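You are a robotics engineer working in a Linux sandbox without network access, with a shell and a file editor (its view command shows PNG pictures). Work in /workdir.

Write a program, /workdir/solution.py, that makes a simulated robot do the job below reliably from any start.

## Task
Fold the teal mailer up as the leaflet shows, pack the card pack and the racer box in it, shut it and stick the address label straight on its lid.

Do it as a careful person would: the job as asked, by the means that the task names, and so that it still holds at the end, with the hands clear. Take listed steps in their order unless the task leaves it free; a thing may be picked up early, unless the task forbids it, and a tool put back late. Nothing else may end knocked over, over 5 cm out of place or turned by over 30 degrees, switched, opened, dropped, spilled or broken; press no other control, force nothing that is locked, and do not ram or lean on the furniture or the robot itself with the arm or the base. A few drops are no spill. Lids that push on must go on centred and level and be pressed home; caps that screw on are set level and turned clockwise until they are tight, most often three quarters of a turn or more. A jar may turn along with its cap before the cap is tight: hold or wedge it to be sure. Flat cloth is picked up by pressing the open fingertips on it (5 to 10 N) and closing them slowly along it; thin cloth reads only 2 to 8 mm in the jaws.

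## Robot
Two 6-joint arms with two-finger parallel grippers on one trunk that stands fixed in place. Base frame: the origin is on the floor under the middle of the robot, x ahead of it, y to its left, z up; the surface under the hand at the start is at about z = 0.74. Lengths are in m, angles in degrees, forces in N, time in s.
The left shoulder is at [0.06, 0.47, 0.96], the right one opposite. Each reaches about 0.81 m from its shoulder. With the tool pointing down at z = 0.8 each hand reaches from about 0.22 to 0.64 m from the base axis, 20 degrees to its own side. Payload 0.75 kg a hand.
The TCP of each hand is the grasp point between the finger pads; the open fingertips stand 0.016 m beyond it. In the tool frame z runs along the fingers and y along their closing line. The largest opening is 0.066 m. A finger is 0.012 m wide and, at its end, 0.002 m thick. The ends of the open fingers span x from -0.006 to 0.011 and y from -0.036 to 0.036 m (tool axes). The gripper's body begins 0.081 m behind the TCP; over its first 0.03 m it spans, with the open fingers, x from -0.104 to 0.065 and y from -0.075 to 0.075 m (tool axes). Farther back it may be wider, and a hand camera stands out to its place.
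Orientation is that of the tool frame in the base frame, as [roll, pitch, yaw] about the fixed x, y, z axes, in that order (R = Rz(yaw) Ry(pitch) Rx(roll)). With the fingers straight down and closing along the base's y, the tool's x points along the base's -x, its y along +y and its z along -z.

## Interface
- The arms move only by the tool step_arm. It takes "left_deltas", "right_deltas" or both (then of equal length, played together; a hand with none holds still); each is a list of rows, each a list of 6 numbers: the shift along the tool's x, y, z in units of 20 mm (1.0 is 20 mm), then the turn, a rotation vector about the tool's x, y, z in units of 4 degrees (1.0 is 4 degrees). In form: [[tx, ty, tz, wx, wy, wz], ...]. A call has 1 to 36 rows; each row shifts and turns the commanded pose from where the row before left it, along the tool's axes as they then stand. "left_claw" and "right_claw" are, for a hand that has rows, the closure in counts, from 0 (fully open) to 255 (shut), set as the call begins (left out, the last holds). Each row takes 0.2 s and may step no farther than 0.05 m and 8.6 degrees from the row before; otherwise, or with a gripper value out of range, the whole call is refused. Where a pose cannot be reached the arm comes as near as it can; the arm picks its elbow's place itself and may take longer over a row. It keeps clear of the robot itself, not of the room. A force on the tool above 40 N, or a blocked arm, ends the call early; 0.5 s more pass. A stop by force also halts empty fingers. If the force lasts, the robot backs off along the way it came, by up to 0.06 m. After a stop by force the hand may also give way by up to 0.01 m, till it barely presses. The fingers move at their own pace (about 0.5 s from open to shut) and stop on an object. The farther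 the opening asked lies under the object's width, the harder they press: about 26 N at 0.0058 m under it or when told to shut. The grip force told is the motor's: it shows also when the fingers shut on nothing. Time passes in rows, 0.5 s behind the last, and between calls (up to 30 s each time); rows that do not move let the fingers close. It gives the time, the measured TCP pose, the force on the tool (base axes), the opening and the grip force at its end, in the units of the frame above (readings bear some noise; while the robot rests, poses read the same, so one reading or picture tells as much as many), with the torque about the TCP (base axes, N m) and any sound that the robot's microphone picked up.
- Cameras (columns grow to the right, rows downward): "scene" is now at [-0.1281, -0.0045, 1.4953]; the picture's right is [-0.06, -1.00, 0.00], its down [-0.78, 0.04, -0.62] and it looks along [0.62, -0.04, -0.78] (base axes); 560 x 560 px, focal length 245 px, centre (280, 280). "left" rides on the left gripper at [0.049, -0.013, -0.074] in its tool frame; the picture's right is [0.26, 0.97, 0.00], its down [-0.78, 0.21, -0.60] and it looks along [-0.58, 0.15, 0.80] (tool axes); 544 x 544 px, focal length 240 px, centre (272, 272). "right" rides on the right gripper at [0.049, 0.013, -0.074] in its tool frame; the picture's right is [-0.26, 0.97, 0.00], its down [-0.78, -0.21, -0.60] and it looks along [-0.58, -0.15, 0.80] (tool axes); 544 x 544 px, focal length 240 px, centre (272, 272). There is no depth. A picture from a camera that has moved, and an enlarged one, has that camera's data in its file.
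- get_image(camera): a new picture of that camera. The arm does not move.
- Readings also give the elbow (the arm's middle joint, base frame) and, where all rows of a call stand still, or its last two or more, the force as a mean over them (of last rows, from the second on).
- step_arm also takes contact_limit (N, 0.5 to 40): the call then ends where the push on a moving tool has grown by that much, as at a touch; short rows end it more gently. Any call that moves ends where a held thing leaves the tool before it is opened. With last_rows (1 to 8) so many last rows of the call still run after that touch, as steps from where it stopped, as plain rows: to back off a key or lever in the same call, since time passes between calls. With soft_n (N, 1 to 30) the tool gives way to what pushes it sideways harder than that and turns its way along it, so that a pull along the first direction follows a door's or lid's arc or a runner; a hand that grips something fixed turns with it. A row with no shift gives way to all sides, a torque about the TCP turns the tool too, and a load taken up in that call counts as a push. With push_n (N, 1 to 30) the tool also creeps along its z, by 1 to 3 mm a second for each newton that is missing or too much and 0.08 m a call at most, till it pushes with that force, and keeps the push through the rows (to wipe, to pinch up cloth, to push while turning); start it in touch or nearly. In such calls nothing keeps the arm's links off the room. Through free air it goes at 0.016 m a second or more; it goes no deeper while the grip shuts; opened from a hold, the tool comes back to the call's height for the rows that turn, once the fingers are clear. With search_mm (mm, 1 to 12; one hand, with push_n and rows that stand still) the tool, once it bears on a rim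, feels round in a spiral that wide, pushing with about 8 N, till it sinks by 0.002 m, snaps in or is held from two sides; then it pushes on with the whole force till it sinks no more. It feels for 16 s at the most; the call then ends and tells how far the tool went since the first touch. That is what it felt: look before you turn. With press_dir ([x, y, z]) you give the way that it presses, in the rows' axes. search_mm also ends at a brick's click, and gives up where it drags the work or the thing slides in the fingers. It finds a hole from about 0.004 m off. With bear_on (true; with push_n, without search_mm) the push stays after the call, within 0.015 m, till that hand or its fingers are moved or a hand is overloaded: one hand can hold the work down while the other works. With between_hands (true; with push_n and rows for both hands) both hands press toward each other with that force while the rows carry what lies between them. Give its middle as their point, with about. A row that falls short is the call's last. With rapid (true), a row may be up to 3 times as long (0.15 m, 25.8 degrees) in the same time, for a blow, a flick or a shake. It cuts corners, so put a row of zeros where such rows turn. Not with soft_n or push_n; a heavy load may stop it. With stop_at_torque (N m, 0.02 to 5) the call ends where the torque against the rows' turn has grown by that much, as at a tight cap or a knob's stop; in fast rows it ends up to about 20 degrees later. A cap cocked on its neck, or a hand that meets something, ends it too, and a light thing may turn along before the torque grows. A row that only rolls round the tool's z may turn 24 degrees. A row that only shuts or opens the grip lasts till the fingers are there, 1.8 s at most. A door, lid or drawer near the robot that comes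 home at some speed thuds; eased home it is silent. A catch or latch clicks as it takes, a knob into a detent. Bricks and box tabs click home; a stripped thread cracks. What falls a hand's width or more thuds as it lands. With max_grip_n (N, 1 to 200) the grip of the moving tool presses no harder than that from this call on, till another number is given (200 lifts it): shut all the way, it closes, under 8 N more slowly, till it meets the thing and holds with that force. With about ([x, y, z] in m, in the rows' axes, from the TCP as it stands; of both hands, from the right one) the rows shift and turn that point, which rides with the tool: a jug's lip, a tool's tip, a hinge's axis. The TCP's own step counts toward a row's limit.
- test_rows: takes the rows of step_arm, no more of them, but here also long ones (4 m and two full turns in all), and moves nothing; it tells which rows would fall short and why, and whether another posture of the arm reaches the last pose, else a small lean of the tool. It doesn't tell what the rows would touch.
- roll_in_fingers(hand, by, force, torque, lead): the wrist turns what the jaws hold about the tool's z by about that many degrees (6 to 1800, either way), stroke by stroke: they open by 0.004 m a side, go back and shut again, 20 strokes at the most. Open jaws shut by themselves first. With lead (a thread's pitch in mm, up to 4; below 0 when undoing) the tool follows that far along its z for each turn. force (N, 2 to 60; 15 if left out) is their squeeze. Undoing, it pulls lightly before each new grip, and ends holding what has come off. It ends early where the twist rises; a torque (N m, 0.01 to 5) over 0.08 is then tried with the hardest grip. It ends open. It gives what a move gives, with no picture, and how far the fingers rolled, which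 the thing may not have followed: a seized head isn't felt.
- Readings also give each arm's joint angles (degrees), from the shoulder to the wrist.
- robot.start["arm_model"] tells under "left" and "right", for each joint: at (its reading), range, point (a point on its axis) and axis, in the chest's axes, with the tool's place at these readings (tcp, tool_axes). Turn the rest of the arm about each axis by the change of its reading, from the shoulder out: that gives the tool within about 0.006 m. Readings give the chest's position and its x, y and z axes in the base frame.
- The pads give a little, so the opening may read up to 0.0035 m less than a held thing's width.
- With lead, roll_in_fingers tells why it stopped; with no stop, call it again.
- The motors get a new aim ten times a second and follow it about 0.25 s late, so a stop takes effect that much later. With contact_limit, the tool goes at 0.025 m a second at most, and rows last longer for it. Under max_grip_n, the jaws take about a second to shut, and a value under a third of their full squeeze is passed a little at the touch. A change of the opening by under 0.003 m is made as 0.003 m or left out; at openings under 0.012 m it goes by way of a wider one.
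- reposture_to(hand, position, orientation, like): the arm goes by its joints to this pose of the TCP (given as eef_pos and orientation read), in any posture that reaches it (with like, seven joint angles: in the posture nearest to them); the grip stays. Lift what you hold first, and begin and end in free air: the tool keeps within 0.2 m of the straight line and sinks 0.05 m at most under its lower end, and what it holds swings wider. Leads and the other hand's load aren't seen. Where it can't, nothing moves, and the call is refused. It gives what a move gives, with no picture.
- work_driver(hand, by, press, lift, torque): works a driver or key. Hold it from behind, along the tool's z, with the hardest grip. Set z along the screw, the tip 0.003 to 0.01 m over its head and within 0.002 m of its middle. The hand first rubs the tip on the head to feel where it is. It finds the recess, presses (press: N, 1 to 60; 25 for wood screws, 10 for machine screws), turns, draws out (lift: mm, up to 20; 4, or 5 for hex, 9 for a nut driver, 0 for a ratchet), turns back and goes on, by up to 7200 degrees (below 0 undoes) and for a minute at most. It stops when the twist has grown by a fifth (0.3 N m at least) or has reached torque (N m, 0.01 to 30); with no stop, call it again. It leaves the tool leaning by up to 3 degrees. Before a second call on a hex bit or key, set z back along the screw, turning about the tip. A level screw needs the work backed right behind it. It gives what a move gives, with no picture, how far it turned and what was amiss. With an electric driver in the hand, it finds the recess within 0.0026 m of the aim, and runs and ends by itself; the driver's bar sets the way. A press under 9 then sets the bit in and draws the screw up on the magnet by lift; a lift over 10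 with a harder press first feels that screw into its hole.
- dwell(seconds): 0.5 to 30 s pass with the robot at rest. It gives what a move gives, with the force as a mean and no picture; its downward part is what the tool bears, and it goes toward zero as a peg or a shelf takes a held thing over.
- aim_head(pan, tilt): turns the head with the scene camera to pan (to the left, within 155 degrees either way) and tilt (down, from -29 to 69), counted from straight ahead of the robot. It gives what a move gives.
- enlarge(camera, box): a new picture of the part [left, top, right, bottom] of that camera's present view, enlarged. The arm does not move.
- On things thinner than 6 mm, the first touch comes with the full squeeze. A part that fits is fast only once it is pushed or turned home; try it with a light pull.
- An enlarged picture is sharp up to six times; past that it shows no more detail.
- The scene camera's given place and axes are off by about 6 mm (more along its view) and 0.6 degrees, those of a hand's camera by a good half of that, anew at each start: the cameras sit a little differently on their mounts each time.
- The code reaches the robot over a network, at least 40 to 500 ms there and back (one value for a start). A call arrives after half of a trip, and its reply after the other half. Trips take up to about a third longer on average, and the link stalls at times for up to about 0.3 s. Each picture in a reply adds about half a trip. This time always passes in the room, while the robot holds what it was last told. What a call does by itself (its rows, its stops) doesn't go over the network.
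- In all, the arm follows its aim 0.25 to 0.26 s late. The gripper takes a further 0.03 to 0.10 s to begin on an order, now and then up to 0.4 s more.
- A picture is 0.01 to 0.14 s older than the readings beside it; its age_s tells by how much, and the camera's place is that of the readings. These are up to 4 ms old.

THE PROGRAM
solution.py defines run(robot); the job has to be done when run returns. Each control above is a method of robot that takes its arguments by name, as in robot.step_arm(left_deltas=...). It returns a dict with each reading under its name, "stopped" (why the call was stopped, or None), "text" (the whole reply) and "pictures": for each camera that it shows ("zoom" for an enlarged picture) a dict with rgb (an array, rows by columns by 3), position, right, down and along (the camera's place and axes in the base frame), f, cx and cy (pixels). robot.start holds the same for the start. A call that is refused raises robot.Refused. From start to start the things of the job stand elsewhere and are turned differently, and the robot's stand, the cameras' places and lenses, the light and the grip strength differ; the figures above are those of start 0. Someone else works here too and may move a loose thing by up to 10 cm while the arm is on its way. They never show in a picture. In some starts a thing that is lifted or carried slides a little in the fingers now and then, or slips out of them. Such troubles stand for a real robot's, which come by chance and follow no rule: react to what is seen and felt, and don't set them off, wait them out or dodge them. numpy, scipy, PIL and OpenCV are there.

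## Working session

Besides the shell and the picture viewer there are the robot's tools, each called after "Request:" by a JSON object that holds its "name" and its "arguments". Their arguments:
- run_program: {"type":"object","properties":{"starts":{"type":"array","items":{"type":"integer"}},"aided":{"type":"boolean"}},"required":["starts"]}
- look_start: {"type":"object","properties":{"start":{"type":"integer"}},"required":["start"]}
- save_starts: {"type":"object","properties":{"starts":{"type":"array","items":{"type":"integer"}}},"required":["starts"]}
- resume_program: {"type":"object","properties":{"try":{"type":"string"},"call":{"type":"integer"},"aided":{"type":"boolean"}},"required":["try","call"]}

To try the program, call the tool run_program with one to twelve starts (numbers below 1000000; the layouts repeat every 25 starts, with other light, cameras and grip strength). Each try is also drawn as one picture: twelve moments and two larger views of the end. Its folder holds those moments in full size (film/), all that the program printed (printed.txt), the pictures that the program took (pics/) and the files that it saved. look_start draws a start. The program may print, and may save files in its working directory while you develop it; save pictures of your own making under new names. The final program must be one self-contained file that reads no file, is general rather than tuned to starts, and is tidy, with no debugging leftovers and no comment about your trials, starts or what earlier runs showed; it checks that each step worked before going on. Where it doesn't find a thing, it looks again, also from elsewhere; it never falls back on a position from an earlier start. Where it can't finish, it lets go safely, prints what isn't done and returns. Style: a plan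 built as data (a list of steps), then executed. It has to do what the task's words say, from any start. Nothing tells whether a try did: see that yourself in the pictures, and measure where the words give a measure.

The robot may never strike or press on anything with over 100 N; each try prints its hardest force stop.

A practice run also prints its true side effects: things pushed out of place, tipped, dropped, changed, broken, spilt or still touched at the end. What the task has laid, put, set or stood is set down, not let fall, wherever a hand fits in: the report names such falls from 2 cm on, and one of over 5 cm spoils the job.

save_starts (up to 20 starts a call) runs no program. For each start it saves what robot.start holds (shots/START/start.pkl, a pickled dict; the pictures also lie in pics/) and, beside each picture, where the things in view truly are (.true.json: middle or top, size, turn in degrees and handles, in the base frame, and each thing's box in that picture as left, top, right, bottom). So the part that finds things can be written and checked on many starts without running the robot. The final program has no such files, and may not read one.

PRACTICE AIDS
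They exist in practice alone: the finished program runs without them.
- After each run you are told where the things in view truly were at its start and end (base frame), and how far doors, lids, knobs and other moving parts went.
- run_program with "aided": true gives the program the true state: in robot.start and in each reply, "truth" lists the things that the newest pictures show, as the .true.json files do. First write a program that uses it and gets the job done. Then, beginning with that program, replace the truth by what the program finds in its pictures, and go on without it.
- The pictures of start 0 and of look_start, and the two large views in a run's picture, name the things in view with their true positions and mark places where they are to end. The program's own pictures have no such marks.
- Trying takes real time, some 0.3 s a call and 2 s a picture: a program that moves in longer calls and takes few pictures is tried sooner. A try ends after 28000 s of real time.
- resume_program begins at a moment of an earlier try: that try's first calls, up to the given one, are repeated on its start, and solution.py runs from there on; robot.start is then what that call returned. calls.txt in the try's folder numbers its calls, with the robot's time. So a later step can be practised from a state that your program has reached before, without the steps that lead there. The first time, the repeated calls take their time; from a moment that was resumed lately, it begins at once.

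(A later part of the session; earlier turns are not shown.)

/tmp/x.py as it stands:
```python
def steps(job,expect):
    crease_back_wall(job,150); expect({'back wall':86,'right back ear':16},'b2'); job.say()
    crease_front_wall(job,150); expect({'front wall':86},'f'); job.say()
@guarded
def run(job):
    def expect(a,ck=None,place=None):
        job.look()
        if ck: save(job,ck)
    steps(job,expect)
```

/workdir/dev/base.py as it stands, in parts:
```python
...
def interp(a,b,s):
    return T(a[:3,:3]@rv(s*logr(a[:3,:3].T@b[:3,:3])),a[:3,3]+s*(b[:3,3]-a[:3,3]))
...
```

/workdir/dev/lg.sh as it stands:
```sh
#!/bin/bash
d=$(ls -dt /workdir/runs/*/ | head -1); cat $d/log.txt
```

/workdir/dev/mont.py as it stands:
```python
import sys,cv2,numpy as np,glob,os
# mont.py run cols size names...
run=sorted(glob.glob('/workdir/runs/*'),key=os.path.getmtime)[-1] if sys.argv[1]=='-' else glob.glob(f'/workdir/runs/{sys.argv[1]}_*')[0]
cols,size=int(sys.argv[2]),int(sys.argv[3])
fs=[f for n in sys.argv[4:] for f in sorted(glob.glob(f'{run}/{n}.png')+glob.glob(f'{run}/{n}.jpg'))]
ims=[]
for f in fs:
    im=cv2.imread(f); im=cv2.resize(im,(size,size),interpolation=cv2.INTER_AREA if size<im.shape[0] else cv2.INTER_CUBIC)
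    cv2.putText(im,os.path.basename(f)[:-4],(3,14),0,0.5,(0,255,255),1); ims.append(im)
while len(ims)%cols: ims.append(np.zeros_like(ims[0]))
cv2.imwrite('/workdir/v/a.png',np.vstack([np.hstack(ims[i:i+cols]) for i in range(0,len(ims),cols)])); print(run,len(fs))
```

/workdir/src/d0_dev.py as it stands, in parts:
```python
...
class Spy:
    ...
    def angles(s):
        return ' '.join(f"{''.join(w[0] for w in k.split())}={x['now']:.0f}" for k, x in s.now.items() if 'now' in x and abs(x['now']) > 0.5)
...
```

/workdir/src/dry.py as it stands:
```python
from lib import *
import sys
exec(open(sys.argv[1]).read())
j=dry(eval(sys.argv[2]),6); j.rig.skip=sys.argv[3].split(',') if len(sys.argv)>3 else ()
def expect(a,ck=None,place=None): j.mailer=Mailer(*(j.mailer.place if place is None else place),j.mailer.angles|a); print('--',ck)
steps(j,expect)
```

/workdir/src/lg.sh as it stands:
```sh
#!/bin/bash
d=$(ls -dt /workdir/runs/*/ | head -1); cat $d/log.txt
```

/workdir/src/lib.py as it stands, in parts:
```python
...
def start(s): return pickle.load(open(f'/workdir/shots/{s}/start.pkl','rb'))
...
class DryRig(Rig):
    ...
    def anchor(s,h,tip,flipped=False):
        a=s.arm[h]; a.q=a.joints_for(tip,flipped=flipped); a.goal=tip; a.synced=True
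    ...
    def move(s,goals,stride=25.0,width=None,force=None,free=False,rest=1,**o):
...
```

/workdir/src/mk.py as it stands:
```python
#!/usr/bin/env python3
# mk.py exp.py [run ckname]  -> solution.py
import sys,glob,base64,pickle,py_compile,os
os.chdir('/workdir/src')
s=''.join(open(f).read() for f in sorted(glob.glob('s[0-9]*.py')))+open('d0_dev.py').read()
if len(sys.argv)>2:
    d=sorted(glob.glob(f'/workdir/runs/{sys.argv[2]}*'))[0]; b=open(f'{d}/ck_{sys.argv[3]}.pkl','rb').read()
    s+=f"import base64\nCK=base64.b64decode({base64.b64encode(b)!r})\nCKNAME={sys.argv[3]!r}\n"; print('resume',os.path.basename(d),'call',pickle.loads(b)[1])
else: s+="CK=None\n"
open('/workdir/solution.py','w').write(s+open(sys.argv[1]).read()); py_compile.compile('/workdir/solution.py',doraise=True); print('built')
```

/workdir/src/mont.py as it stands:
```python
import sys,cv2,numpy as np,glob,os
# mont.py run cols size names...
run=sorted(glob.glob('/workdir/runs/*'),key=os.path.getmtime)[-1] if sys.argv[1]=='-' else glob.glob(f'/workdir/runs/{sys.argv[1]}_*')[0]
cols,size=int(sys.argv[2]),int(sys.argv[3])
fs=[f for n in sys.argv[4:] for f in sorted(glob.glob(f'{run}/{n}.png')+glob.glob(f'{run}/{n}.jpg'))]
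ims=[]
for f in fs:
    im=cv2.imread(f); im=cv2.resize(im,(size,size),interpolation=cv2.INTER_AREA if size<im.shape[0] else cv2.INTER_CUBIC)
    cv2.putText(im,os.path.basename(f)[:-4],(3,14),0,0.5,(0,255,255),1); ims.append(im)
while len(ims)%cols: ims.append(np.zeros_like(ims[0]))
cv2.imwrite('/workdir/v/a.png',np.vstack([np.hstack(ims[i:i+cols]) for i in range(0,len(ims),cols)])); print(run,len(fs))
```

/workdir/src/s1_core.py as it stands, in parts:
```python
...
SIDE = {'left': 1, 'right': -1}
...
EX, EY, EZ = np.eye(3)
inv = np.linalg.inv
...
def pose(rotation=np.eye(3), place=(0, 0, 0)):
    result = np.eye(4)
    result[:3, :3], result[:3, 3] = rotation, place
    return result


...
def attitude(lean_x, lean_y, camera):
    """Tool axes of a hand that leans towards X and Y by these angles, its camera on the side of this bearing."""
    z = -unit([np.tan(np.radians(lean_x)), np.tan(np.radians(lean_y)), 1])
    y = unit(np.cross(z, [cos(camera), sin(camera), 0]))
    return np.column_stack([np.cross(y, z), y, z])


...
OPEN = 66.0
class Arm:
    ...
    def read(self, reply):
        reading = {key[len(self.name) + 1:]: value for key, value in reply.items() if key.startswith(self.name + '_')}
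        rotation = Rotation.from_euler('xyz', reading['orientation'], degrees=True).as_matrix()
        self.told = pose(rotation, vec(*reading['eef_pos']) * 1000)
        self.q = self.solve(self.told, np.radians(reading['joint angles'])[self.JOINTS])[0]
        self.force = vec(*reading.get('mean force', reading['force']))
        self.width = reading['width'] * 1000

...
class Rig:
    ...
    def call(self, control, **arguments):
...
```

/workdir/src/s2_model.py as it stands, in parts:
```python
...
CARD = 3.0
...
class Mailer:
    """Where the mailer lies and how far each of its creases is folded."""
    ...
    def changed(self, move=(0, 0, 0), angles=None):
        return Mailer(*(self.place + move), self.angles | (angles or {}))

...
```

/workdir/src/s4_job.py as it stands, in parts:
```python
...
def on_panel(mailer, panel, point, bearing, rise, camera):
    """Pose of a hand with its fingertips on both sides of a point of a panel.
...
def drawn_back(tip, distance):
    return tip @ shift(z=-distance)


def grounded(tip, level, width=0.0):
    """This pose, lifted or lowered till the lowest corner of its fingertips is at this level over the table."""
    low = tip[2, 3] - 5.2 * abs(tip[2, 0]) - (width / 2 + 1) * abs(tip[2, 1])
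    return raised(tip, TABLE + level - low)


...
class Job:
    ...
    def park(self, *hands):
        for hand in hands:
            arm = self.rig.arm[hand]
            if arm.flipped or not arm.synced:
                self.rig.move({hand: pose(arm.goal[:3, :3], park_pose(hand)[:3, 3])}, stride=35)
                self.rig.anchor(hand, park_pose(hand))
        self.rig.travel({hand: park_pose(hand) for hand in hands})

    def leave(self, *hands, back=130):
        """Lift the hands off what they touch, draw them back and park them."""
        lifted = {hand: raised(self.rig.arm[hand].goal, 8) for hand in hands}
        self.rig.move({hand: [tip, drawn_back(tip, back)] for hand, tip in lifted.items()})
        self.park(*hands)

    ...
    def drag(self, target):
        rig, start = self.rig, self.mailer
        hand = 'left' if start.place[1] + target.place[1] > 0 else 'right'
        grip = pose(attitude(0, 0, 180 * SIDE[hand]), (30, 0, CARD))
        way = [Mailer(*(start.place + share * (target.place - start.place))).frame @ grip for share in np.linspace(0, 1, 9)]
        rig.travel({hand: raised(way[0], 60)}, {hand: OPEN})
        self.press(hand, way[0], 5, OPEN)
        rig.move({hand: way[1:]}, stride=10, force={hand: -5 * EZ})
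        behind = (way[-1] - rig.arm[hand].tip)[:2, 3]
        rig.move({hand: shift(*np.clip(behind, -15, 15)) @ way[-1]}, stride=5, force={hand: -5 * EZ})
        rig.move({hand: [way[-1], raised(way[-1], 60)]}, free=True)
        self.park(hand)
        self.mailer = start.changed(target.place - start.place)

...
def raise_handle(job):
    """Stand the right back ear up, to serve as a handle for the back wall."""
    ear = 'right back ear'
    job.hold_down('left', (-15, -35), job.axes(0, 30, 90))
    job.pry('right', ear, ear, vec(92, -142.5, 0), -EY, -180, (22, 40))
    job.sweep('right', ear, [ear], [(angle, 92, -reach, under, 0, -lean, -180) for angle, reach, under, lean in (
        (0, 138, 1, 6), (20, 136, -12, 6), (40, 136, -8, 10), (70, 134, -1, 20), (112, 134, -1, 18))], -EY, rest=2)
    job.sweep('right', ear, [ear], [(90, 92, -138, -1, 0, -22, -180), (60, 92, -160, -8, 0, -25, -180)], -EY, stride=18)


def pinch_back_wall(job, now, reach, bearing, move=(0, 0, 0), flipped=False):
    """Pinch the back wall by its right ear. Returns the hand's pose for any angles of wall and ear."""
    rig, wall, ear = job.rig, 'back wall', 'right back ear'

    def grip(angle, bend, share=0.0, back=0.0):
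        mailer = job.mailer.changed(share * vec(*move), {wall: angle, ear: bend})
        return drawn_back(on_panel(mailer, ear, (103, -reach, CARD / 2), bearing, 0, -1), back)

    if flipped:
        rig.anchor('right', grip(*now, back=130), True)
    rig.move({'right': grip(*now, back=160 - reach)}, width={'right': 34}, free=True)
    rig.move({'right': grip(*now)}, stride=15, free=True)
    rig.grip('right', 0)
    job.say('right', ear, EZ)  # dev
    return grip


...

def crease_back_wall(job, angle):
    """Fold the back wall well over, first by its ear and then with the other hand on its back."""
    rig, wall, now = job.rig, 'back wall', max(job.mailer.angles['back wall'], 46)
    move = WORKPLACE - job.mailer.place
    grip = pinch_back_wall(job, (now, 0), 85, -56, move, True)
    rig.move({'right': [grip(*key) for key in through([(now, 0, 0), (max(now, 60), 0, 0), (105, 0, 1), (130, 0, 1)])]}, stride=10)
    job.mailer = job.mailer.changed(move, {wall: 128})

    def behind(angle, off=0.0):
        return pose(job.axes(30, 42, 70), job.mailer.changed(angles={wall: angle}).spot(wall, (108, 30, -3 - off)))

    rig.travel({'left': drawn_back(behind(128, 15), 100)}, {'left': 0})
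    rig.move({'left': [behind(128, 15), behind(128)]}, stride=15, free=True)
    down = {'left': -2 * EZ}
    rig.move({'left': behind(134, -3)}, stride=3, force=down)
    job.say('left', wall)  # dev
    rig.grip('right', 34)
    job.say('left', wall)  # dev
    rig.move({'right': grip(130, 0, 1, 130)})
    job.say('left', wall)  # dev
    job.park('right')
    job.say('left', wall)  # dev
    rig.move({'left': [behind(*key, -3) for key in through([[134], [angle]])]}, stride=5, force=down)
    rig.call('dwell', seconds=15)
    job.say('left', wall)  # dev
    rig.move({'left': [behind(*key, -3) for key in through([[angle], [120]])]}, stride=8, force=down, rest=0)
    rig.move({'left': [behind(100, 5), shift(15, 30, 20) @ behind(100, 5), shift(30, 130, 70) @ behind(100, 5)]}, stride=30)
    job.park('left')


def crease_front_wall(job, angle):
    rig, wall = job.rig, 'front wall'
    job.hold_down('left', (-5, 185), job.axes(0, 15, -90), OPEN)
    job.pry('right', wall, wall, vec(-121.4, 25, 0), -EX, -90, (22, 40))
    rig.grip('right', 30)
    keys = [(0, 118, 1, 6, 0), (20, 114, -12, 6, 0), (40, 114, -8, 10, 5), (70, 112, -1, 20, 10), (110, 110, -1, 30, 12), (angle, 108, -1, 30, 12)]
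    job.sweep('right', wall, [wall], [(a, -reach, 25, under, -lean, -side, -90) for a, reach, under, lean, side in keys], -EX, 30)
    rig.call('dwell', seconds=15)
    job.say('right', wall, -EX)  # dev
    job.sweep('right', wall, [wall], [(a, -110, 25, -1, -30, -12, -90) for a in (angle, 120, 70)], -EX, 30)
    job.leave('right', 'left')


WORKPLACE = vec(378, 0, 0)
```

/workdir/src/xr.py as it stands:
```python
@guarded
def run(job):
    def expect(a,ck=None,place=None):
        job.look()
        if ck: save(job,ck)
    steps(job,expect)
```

```bash
cd /workdir/src; python3 - <<'E'
s=open('s4_job.py').read()
a=s.index("def pinch_back_wall"); b=s.index("def crease_front_wall")
s=s[:a]+'''def crease_back_wall(job, angle):
    """Pinch the right back ear and fold the wall well over by it. The ear is bent so that the hand clears the table."""
    rig, wall, ear = job.rig, 'back wall', 'right back ear'

    def grip(angle, back=0.0):
        bend = np.interp(angle, (0, 20, 45, 75, 110, 130, 145, 165), (45, 45, 28, 0, -3, -12, -22, -38))
        mailer = job.mailer.changed(angles={wall: angle, ear: bend})
        return drawn_back(on_panel(mailer, ear, (102, -109, CARD / 2), -72, 0, -1), back)

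    now = job.mailer.angles[wall]
    rig.anchor('right', grip(now, 120), True)
    rig.move({'right': grip(now, 50)}, width={'right': 40}, free=True)
    rig.move({'right': grip(now)}, stride=15, free=True)
    rig.grip('right', 0)
    job.say('right', ear, EZ)  # dev
    rig.move({'right': [grip(between) for between in np.linspace(now, angle, 20)[1:]]}, stride=10)
    job.say('right', ear, EZ)  # dev
    rig.call('dwell', seconds=15)
    job.say('right', ear, EZ)  # dev
    rig.move({'right': [grip(between) for between in np.linspace(angle, 86, 8)[1:]]}, stride=15)
    rig.grip('right', 40)
    job.say('right', ear, EZ)  # dev
    rig.move({'right': grip(86, 120)})
    job.park('right')


'''+s[b:]
s=s.replace("-EY, stride=18)\n","-EY, stride=18)\n    job.leave('right', 'left', back=100)\n")
s=s.replace("grip = pose(attitude(0, 0, 180 * SIDE[hand]), (30, 0, CARD))","grip = pose(attitude(0, 0, 180 * SIDE[hand]), (30, 0, CARD))\n        if start.angles['back wall'] > 30:\n            grip = grounded(start.frame @ pose(attitude(-25, 0, 180), (-5, 15 * SIDE[hand], 0)), CARD, OPEN)\n            grip = inv(start.frame) @ grip")
open('s4_job.py','w').write(s)
E
cat > x6.py <<'E'
def steps(job,expect):
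    raise_handle(job); expect({'right back ear':55},'h')
    crease_back_wall(job,150); expect({'back wall':86,'right back ear':0},'b2'); job.say()
    job.drag(Mailer(*WORKPLACE)); expect({},'d2',WORKPLACE); job.say()
    crease_front_wall(job,150); expect({'front wall':86},'f'); job.say()
E
python3 dry.py x6.py "Mailer(303,0,0)" rbe,floor,bw,lid,rw,fw,liw;  cat x6.py xr.py > /tmp/x.py; python3 mk.py /tmp/x.py 027 drag
```

```text
14 l.d405-r.cube=23 l.rail-r.f+=14
15 l.d405-r.cube=23
-- h
20 r.cube-riw=5
21 r.cube-riw=5
-- b2
28 r.d405-lid=0 r.d405-tf=0
29 r.d405-lid=0 r.d405-tf=0
30 r.d405-lid=0 r.d405-tf=0
31 r.d405-tf=0 r.f+-tf=2
-- d2
-- f
resume 027_start13 call 57
built
```

Request:
{"name": "resume_program", "arguments": {"try": "027_start13", "call": 57, "aided": true}}

```text
start 13: the program ran to its end; ended at 315 s after 87 calls; force stops 0; side effects: none; picture: runs/044_start13/film.png
truly, at the start (base frame, m): teal mailer middle [0.348, 0.0, 0.741], turned -90.0 degrees; card pack middle [0.345, 0.323, 0.758], turned -6.0 degrees; teal mailer inside top [0.352, 0.0, 0.743], turned -90.0 degrees; racer box middle [0.365, 0.452, 0.76], turned -13.0 degrees; address label middle [0.278, -0.348, 0.815], turned -99.0 degrees; teal mailer right outer wall middle [0.347, -0.126, 0.741], turned to -0.0 degrees (shut 90.0, open 0.0); teal mailer left inner wall middle [0.348, 0.197, 0.741], turned to 0.0 degrees (shut 90.0, open 0.0); teal mailer right wall top middle [0.347, -0.162, 0.741], turned to 0.0 degrees (shut 90.0, open 0.0); teal mailer right front ear middle [0.26, -0.115, 0.741], turned to -0.0 degrees (shut 90.0, open 0.0); teal mailer left wall top middle [0.348, 0.162, 0.741], turned to 0.0 degrees (shut 90.0,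 open 0.0); teal mailer right back ear middle [0.435, -0.115, 0.741], turned to 0.0 degrees (shut 90.0, open 0.0); teal mailer right inner wall middle [0.347, -0.197, 0.741], turned to 0.0 degrees (shut 90.0, open 0.0); teal mailer left outer wall middle [0.348, 0.126, 0.741], turned to -0.0 degrees (shut 90.0, open 0.0); teal mailer front wall middle [0.259, 0.0, 0.741], turned to 0.0 degrees (shut 90.0, open 0.0); teal mailer back wall middle [0.437, 0.0, 0.741], turned to -0.0 degrees (shut 90.0, open 0.0); teal mailer left back ear middle [0.436, 0.115, 0.741], turned to 0.0 degrees (shut 90.0, open 0.0)
truly, at the end (base frame, m): teal mailer middle [0.394, -0.002, 0.741], turned -90.0 degrees; card pack middle [0.345, 0.323, 0.758], turned -6.0 degrees; teal mailer inside top [0.398, -0.002, 0.743], turned -90.0 degrees; racer box middle [0.365, 0.452, 0.76], turned -13.0 degrees; address label middle [0.281, -0.359, 0.815], turned -108.0 degrees; label feeder middle [0.321, -0.372, 0.777], turned -108.0 degrees; order board middle [0.355, 0.392, 0.744], turned -9.0 degrees; teal mailer right inner wall middle [0.396, -0.199, 0.742], turned to -0.4 degrees (shut 90.0, open 0.0); teal mailer left inner wall middle [0.393, 0.196, 0.742], turned to 0.1 degrees (shut 90.0, open 0.0); teal mailer right lid wing middle [0.478, -0.107, 0.859], turned to 0.0 degrees (shut 90.0, open 0.0); teal mailer left lid wing middle [0.476, 0.105, 0.859], turned to 0.0 degrees (shut 90.0, open 0.0); teal mailer right wall top middle [0.396, -0.163, 0.742], turned to 0.4 degrees (shut 90.0, open 0.0); teal mailer left wall top middle [0.393, 0.16, 0.742], turned to -0.1 degrees (shut 90.0, open 0.0); teal mailer right outer wall middle [0.395, -0.128, 0.742], turned to 0.0 degrees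 (shut 90.0, open 0.0); teal mailer right back ear middle [0.457, -0.116, 0.772], turned to 3.8 degrees (shut 90.0, open 0.0); teal mailer right front ear middle [0.308, -0.117, 0.742], turned to 0.5 degrees (shut 90.0, open 0.0)
truly, parts that move: teal mailer right outer wall turns from 90 (shut) to 0 (open) degrees: -0 at the start, -0 to 2.7 on the way, 0 at the end; teal mailer left inner wall turns from 90 (shut) to 0 (open) degrees: 0 at the start, -0.2 to 7.8 on the way, 0.1 at the end; teal mailer right wall top turns from 90 (shut) to 0 (open) degrees: 0 at the start, 0 to 1.9 on the way, 0.4 at the end; teal mailer right front ear turns from 90 (shut) to 0 (open) degrees: -0 at the start, -0 to 1.8 on the way, 0.5 at the end; teal mailer left wall top turns from 90 (shut) to 0 (open) degrees: 0 at the start, -0.1 to 7.3 on the way, -0.1 at the end; teal mailer right back ear turns from 90 (shut) to 0 (open) degrees: 0 at the start, -24.7 to 106.7 on the way, 3.8 at the end; teal mailer right inner wall turns from 90 (shut) to 0 (open) degrees: 0 at the start, -0.4 to 0 on the way, -0.4 at the end; teal mailer left outer wall turns from 90 (shut) to 0 (open) degrees: -0 at the start, -0.5 to 1 on the way, 0 at the end
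```

```bash
cd /workdir/src; ./lg.sh | cut -c1-170;  python3 mont.py - 5 300 's0[6-9]' 's[12]*'
```

```text
s00 rbe=20 at [304.   2.   3.] tip [  93.4 -140.9    1. ] F [-0. -4. -7.] w 66.1
s01 rbe=4 at [304.   2.   3.] tip [  90.3 -144.6   -3.8] F [-4. -4.  4.] w 66.1
s02 rbe=48 at [304.   2.   4.] tip [  89.4 -139.2   -2.3] F [ 0. -2. -6.] w 66.1
s03 rbe=21 at [304.   2.   4.] tip [  88.7 -143.7  -20.6] F [0. 1. 6.] w 66.1
s04 rbe=107 at [304.   2.   4.] tip [  91.4 -132.5   -0.1] F [ -8. -11.   2.] w 66.1
s05 rbe=55 at [304.   2.   4.] tip [  88.9 -160.7   -1.4] F [10. 10. -4.] w 66.1
== checkpoint h call 82 t 170.3
s06 rbe=45 at [302.   4.   4.] tip [ 103.4 -110.1    2.3] F [-9. -6.  6.] w 1.9
s07 rbe=-23 bw=144 fw=1 at [299.   7.   6.] tip [ 102.4 -111.    -0.4] F [ 6.  2. -2.] w 2.3
s08 rbe=-25 row=1 rfe=1 bw=145 fw=1 lbe=-20 at [299.   7.   6.] tip [ 102.8 -111.4    0.2] F [ 4.  2. -1.] w 1.9
s09 rbe=4 rwt=1 bw=86 rfe=1 fw=1 at [297.   3.   9.] tip [ 100.6 -114.1   25. ] F [-5. -3.  5.] w 39.9
== checkpoint b2 call 100 t 221.3
s10 rwt=1 lbe=-9 rbe=4 at [297.   3.   9.] tip [ -22.7 -352.3  250.2] F [ 2.  1. -4.] w 39.9
== checkpoint d2 call 112 t 244.3
s11 rwt=1 rbe=4 at [382.  -1.  -3.] tip [ -35.1 -308.6  254.6] F [ 1.  1. -1.] w 39.9
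s12 liw=4 fw=3 lwt=4 lbe=-9 rfe=1 bw=78 at [387.   1.  -2.] tip [-122.3   24.9   18.4] F [-3.  1. -8.] w 66.1
s13 fw=1 lfe=1 lbe=-9 rfe=1 bw=78 at [387.  -1.  -2.] tip [-130.7   28.4   -0.4] F [-4. -8.  4.] w 65.7
s14 liw=8 fw=4 lwt=7 low=1 lfe=1 lbe=-9 rfe=1 bw=78 at [392.   4.   0.] tip [-123.1   27.    33.6] F [-6.  0. -8.] w 66.1
s15 lfe=1 lbe=-9 bw=78 at [392.  -2.   0.] tip [-133.8   33.6    0.3] F [2. 2. 4.] w 65.7
s16 bw=77 lbe=-9 lfe=1 rbe=4 at [395.  -2.   0.] tip [-24.2  28.2  31.1] F [-4. -8.  5.] w 29.6
s17 bw=77 lbe=-9 lfe=1 rbe=4 at [395.  -2.   0.] tip [-22.7  29.6  30.3] F [-3. -7.  3.] w 29.6
s18 lbe=-9 lfe=1 bw=77 at [395.  -2.   0.] tip [-87.9  30.8  51.3] F [ 4. 15. -5.] w 29.6
== checkpoint f call 143 t 314.2
s19 rbe=4 at [394.  -2.   0.] tip [ -63.5 -341.4  251.2] F [8. 6. 0.] w 29.6
/workdir/runs/044_start13 14
```

View /workdir/v/a.png

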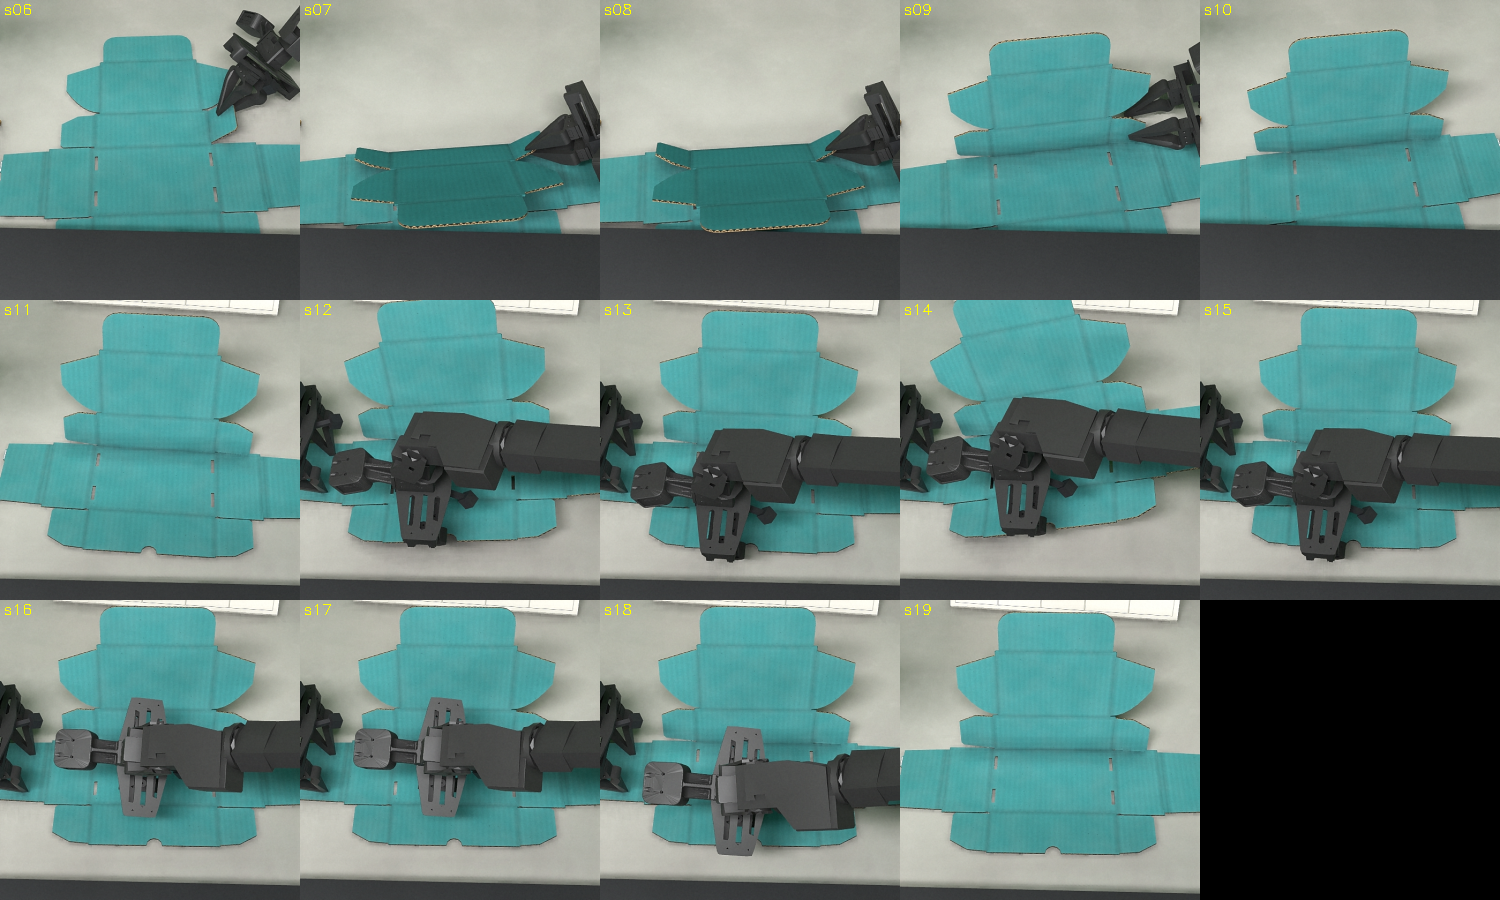

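```bash
cd /workdir; ls; ls src; wc -l src/*.py; cat src/s1_core.py
```

```text
__pycache__
dev
pics
runs
shots
solution.py
src
start0
tmp1.py
tmp2.py
v
d0_dev.py
dry.py
lg.sh
lib.py
mk.py
mont.py
o1.py
o2.py
o3.py
o4.py
o5.py
o6.py
s1_core.py
s2_model.py
s3_cal.py
s4_job.py
x1.py
x2.py
x3.py
x4.py
x5.py
x6.py
x7.py
xb.py
xr.py
   71 src/d0_dev.py
    6 src/dry.py
  115 src/lib.py
   10 src/mk.py
   11 src/mont.py
    8 src/o1.py
   11 src/o2.py
    8 src/o3.py
   12 src/o4.py
    9 src/o5.py
    9 src/o6.py
  375 src/s1_core.py
  197 src/s2_model.py
   96 src/s3_cal.py
  191 src/s4_job.py
   12 src/x1.py
   16 src/x2.py
    3 src/x3.py
   16 src/x4.py
   11 src/x5.py
    5 src/x6.py
    9 src/x7.py
   37 src/xb.py
    6 src/xr.py
 1244 total
"""Fold the teal mailer, pack it, shut it and label it.

Lengths are in mm and angles in degrees unless a name says otherwise. The mailer's own frame has its
origin under the middle of its floor, X towards the lid, Y to the left and Z up.
"""
import cv2
import numpy as np
from scipy.ndimage import map_coordinates
from scipy.optimize import least_squares
from scipy.spatial.transform import Rotation

TABLE = 740.0
HANDS = ('left', 'right')
SIDE = {'left': 1, 'right': -1}
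OTHER = {'left': 'right', 'right': 'left'}
EX, EY, EZ = np.eye(3)
inv = np.linalg.inv
norm = np.linalg.norm


class Setback(Exception):
    """A step went wrong in a way that another attempt may mend."""


# ---------------------------------------------------------------- geometry

def vec(*values):
    return np.array(values, float)


def sin(degrees):
    return np.sin(np.radians(degrees))


def cos(degrees):
    return np.cos(np.radians(degrees))


def wrap(degrees, period=360):
    return (degrees + period / 2) % period - period / 2


def unit(v):
    return np.asarray(v, float) / norm(v)


def spin(rotvec):
    """Rotation matrix of a rotation vector in radians."""
    return cv2.Rodrigues(np.asarray(rotvec, float))[0]


def rotvec_of(rotation):
    return Rotation.from_matrix(rotation[:3, :3]).as_rotvec()


def turn(axis, degrees):
    return spin(unit(axis) * np.radians(degrees))


def pose(rotation=np.eye(3), place=(0, 0, 0)):
    result = np.eye(4)
    result[:3, :3], result[:3, 3] = rotation, place
    return result


def shift(x=0.0, y=0.0, z=0.0):
    return pose(place=(x, y, z))


def nudge(six):
    """Pose of a shift in mm followed by a rotation vector in degrees."""
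    return pose(spin(np.radians(six[3:])), six[:3])


def about(point, axis, degrees):
    rotation = turn(axis, degrees)
    return pose(rotation, point - rotation @ point)


def on_table(x, y, yaw, z=0.0):
    return pose(turn(EZ, yaw), (x, y, TABLE + z))


def yaw_of(frame):
    return np.degrees(np.arctan2(frame[1, 0], frame[0, 0]))


def carry(frame, points):
    return np.asarray(points, float) @ frame[:3, :3].T + frame[:3, 3]


def gap(a, b):
    """Distance and angle between two poses."""
    return norm(a[:3, 3] - b[:3, 3]), np.degrees(norm(rotvec_of(a[:3, :3].T @ b[:3, :3])))


def between(a, b, share):
    rotation = a[:3, :3] @ spin(share * rotvec_of(a[:3, :3].T @ b[:3, :3]))
    return pose(rotation, a[:3, 3] + share * (b[:3, 3] - a[:3, 3]))


def pieces(a, b, stride, twist):
    distance, angle = gap(a, b)
    return max(1, int(np.ceil(max(distance / stride, angle / twist) - 1e-6)))


def attitude(lean_x, lean_y, camera):
    """Tool axes of a hand that leans towards X and Y by these angles, its camera on the side of this bearing."""
    z = -unit([np.tan(np.radians(lean_x)), np.tan(np.radians(lean_y)), 1])
    y = unit(np.cross(z, [cos(camera), sin(camera), 0]))
    return np.column_stack([np.cross(y, z), y, z])


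# ---------------------------------------------------------------- arms

TIP = shift(3.7, 0, 16)            # the point between the ends of the fingers, in the tool frame
OPEN = 66.0


class Arm:
    """One arm: its kinematics, the errors found in them, and the lag that friction gives its joints."""

    JOINTS = [0, 1, 3, 4, 5, 6]
    STIFFNESS = vec(110, 190, 170, 30, 60, 15) * 1000
    SAG = vec(0, 2.35, 1.3, 6, 3, 0)              # degrees for each metre that the hand's weight hangs out
    PLAY = vec(0.17, 0.01, -0.03, 0.15, 0.17, 0.19)
    EASY = np.radians([45, 15, 80, 0, 70, 0])

    def __init__(self, name, start):
        model = {key: np.array(value, float) for key, value in start['arm_model'][name].items()
                 if key in ('at', 'range', 'point', 'axis', 'tcp', 'tool_axes')}
        chest = vec(*start['chest position'])
        self.name = name
        self.zero = np.radians(model['at'][self.JOINTS])
        self.limits = np.radians(model['range'][self.JOINTS])
        self.points = (model['point'][self.JOINTS] + chest) * 1000
        self.axes = np.array([unit(axis) for axis in model['axis'][self.JOINTS]])
        self.tool = pose(Rotation.from_matrix(model['tool_axes'].T).as_matrix(), (model['tcp'] + chest) * 1000)
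        self.base, self.offsets = np.eye(4), np.zeros(6)
        self.extra_sag, self.extra_play = np.zeros(6), np.zeros(6)
        self.read(start)
        self.mount = inv(self.told) @ Picture(start['pictures'][name]).camera
        self.restart()

    def chain(self, q):
        """Tool pose and Jacobian at these joint angles."""
        frame, axes, points = np.eye(4), [], []
        for axis, point, angle in zip(self.axes, self.points, q - self.zero):
            axes.append(frame[:3, :3] @ axis)
            points.append(carry(frame, point))
            rotation = spin(axis * angle)
            frame = frame @ pose(rotation, point - rotation @ point)
        frame = frame @ self.tool
        return frame, np.vstack([np.cross(axes, frame[:3, 3] - np.array(points)).T, np.transpose(axes)])

    def solve(self, target, q):
        """Joint angles near q that give this tool pose, and what they miss it by."""
        weights = vec(1, 1, 1, 200, 200, 200)
        for _ in range(60):
            frame, jacobian = self.chain(q)
            error = np.r_[target[:3, 3] - frame[:3, 3], rotvec_of(target @ inv(frame))] * weights
            if norm(error) < 0.01:
                break
            jacobian = jacobian * weights[:, None]
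            step = jacobian.T @ np.linalg.solve(jacobian @ jacobian.T + 10 * np.eye(6), error)
            q = q + step / max(1, np.abs(step).max() / 0.3)
        return q, norm(error)

    def true_tool(self, q):
        return self.base @ self.chain(q + self.offsets)[0]

    @property
    def tip(self):
        return self.true_tool(self.q) @ TIP

    @property
    def flipped(self):
        return self.q[4] < 0

    def joints_for(self, tip, near=None, flipped=False):
        """Motor angles that bring the fingertips to this pose: near the given ones, or with the wrist bent this way."""
        q, miss = self.solve(inv(self.base) @ tip @ inv(TIP), self.EASY if near is None else near + self.offsets)
        if near is None:
            q = wrap(q, 2 * np.pi)
            if (q[4] < 0) != flipped:
                q = self.solve(inv(self.base) @ tip @ inv(TIP),
                               wrap(q * vec(1, 1, 1, 1, -1, 1) + vec(0, 0, 0, np.pi, 0, np.pi), 2 * np.pi))[0]
        q = q - self.offsets
        if miss > 1 or np.minimum(q - self.limits[:, 0], self.limits[:, 1] - q).min() < np.radians(1):
            raise Setback(f'the {self.name} hand cannot reach {tip[:3, 3].round()}')
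        return q

    def reaches(self, *path, flipped=False):
        q = None
        try:
            for tip in path:
                q = self.joints_for(tip, q, flipped)
        except Setback:
            return False
        return True

    def read(self, reply):
        reading = {key[len(self.name) + 1:]: value for key, value in reply.items() if key.startswith(self.name + '_')}
        rotation = Rotation.from_euler('xyz', reading['orientation'], degrees=True).as_matrix()
        self.told = pose(rotation, vec(*reading['eef_pos']) * 1000)
        self.q = self.solve(self.told, np.radians(reading['joint angles'])[self.JOINTS])[0]
        self.force = vec(*reading.get('mean force', reading['force']))
        self.width = reading['width'] * 1000

    def restart(self, command=None):
        """Take the present place as the goal, as the robot does after a stop."""
        self.command = self.told if command is None else command
        self.aim = self.solve(self.command, self.q)[0]
        self.goal, self.synced = self.tip, command is not None

    def lag(self, q):
        """By how much the joints hang under their aims, and by how much more friction holds them back."""
        frame, jacobian = self.chain(q)
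        lever = (jacobian[2] - 120 * np.cross(jacobian[3:].T, frame[:3, 2])[:, 2]) / 1000
        return (np.radians(self.SAG * lever) + self.extra_sag,
                np.radians(self.PLAY + 1.6 * np.abs(lever)) + self.extra_play)

    def aims_along(self, path, force):
        """Motor aims that lead the fingertips along the path in spite of friction, pushing with this force."""
        sag, play = self.lag(self.q)
        drag = np.clip((self.aim - self.q - sag) / play, -1, 1)
        q, aims, self.run = self.q, [], np.zeros(6)
        for tip in path:
            step = self.joints_for(tip, q) - q
            q = q + step
            self.run = np.where(step * self.run < 0, step, self.run + step)
            drag = np.clip(drag + step / np.radians(0.04), -1, 1)
            sag, play = self.lag(q)
            push = force(tip) if callable(force) else force
            aims.append(q + sag + play * drag + self.chain(q)[1][:3].T @ push / self.STIFFNESS)
        return aims

    def learn_lag(self):
        """After a move through free air, note by how much each joint has stayed behind its aim."""
        sag, play = self.lag(self.q)
        way = np.sign(self.run) * (np.abs(self.run) > np.radians(0.08))
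        surprise = np.clip(self.aim - self.q - sag - play * way, -0.01, 0.01) * np.abs(way)
        self.extra_sag += 0.4 * surprise
        self.extra_play = np.clip(self.extra_play + 0.06 * surprise * way, -0.001, 0.004)


class Rig:
    """Both arms and the cameras, moved by true fingertip poses."""

    def __init__(self, robot):
        self.robot = robot
        self.arm = {hand: Arm(hand, robot.start) for hand in HANDS}
        self.heard = ''

    def call(self, control, **arguments):
        try:
            reply = getattr(self.robot, control)(**arguments)
        except self.robot.Refused as refusal:
            raise Setback(f'{control} was refused: {refusal}')
        if 'left_eef_pos' in reply:
            for arm in self.arm.values():
                arm.read(reply)
        self.heard += ' '.join(line for line in reply['text'].splitlines() if 'click' in line)
        return reply

    @staticmethod
    def in_step(starts, goals, stride, twist):
        """Cut the hands' ways through their goals into equally many short pieces."""
        ways = {hand: [starts[hand]] for hand in goals}
        for i in range(max(map(len, goals.values()))):
            ends = {hand: (ways[hand][-1], goals[hand][min(i, len(goals[hand]) - 1)]) for hand in goals}
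            count = max(pieces(*pair, stride, twist) for pair in ends.values())
            for hand, pair in ends.items():
                ways[hand] += [between(*pair, (k + 1) / count) for k in range(count)]
        return ways

    def move(self, goals, stride=25.0, width=None, force=None, free=False, rest=1, **options):
        """Lead the fingertips straight through their goals, a stride in each fifth of a second.

        goals, width and force are given by hand; free says that the move ends in free air.
        """
        goals = {hand: goal if isinstance(goal, list) else [goal] for hand, goal in goals.items()}
        ways = self.in_step({hand: self.arm[hand].goal for hand in goals}, goals, stride, 6.5)
        aims = {hand: self.arm[hand].aims_along(way[1:], (force or {}).get(hand, np.zeros(3)))
                for hand, way in ways.items()}
        commands = self.in_step({hand: self.arm[hand].command for hand in goals},
                                {hand: [self.arm[hand].chain(q)[0] for q in aims[hand]] for hand in goals}, 49, 8.4)
        self.play({hand: way + way[-1:] * rest for hand, way in commands.items()}, width or {}, options)
        for hand in goals:
            arm = self.arm[hand]
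            arm.command, arm.aim, arm.goal = commands[hand][-1], aims[hand][-1], ways[hand][-1]
            if free and arm.synced:
                arm.learn_lag()

    def play(self, commands, width, options):
        rows = {}
        for hand, way in commands.items():
            steps = [inv(a) @ b for a, b in zip(way, way[1:])]
            rows[hand] = [np.r_[step[:3, 3] / 20, np.degrees(rotvec_of(step)) / 4].tolist() for step in steps]
        claws = {f'{hand}_claw': int(round(255 * (1 - opening / OPEN))) for hand, opening in width.items()}
        for first in range(0, max(map(len, rows.values())), 36):
            deltas = {f'{hand}_deltas': rows[hand][first:first + 36] for hand in rows}
            reply = self.call('step_arm', **deltas, **claws, **options)
            trouble = reply['stopped'] or next((key for key in reply if 'out of reach' in key), None)
            if trouble:
                for hand in rows:
                    self.arm[hand].restart()
                raise Setback(f'a move was stopped: {trouble}')

    def grip(self, hand, width, rest=4, **options):
        self.play({hand: [self.arm[hand].command] * (rest + 1)}, {hand: width}, options)

    def settle(self, *hands, within=0.7):
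        for _ in range(3):
            late = {hand: self.arm[hand].goal for hand in hands
                    if gap(self.arm[hand].tip, self.arm[hand].goal)[0] > within}
            if not late:
                break
            self.move(late, free=True)

    def travel(self, goals, width=None):
        """Take the hands through free air to these poses, turning them the way that their joints allow."""
        ends = {hand: (self.arm[hand].q, self.arm[hand].joints_for(goal, flipped=self.arm[hand].flipped))
                for hand, goal in goals.items()}
        count = max(int(np.degrees(np.abs(b - a).max()) / 6) + 1 for a, b in ends.values())
        ways = {}
        for hand, (a, b) in ends.items():
            arm, ways[hand] = self.arm[hand], []
            for share in np.linspace(0, 1, count + 1)[1:]:
                place = between(arm.goal, goals[hand], share)[:3, 3]
                ways[hand].append(pose((arm.true_tool(a + share * (b - a)) @ TIP)[:3, :3], place))
        self.move(ways, stride=35, width=width, free=True)

    def anchor(self, hand, tip, flipped=False):
        """Go to a pose in free air by its absolute place, after which the robot's aim is known exactly."""
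        arm = self.arm[hand]
        q = arm.joints_for(tip, flipped=flipped)
        tool = arm.chain(q)[0]
        self.call('reposture_to', hand=hand, position=(tool[:3, 3] / 1000).tolist(),
                  orientation=Rotation.from_matrix(tool[:3, :3]).as_euler('xyz', degrees=True).tolist(),
                  like=np.insert(np.degrees(q), 2, 0).tolist())
        arm.restart(tool)

    def picture(self, camera):
        picture = Picture(self.call('get_image', camera=camera)['pictures'][camera])
        if camera in HANDS:
            arm = self.arm[camera]
            picture.q, picture.camera = arm.q, arm.true_tool(arm.q) @ arm.mount
        return picture


class Picture:
    """A picture with the pose and lens of its camera."""

    def __init__(self, data):
        self.rgb = np.asarray(data['rgb'], np.float32)
        self.focal, self.centre = data['f'], vec(data['cx'], data['cy'])
        axes = np.column_stack([data['right'], data['down'], data['along']])
        self.camera = pose(Rotation.from_matrix(axes).as_matrix(), vec(*data['position']) * 1000)
        red, green, blue = cv2.GaussianBlur(self.rgb, (0, 0), 0.6).transpose(2, 0, 1)
        self.light = green
        self.teal = (np.minimum(green, 1.3 * blue) + np.minimum(blue, 1.3 * green)) / 2 - red
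        self.tint = (np.minimum(green, blue) - red) / (np.maximum(green, blue) + 15)

    def pixels(self, points, camera=None):
        local = carry(inv(self.camera if camera is None else camera), points)
        return local[..., :2] / np.maximum(local[..., 2:], 1.0) * self.focal + self.centre

    def rays(self, pixels):
        flat = (np.asarray(pixels) - self.centre) / self.focal
        return np.concatenate([flat, np.ones_like(flat[..., :1])], -1) @ self.camera[:3, :3].T

    @staticmethod
    def sample(layer, pixels, outside=np.nan):
        return map_coordinates(layer, [pixels[..., 1] - 0.5, pixels[..., 0] - 0.5], order=1, cval=outside)
```

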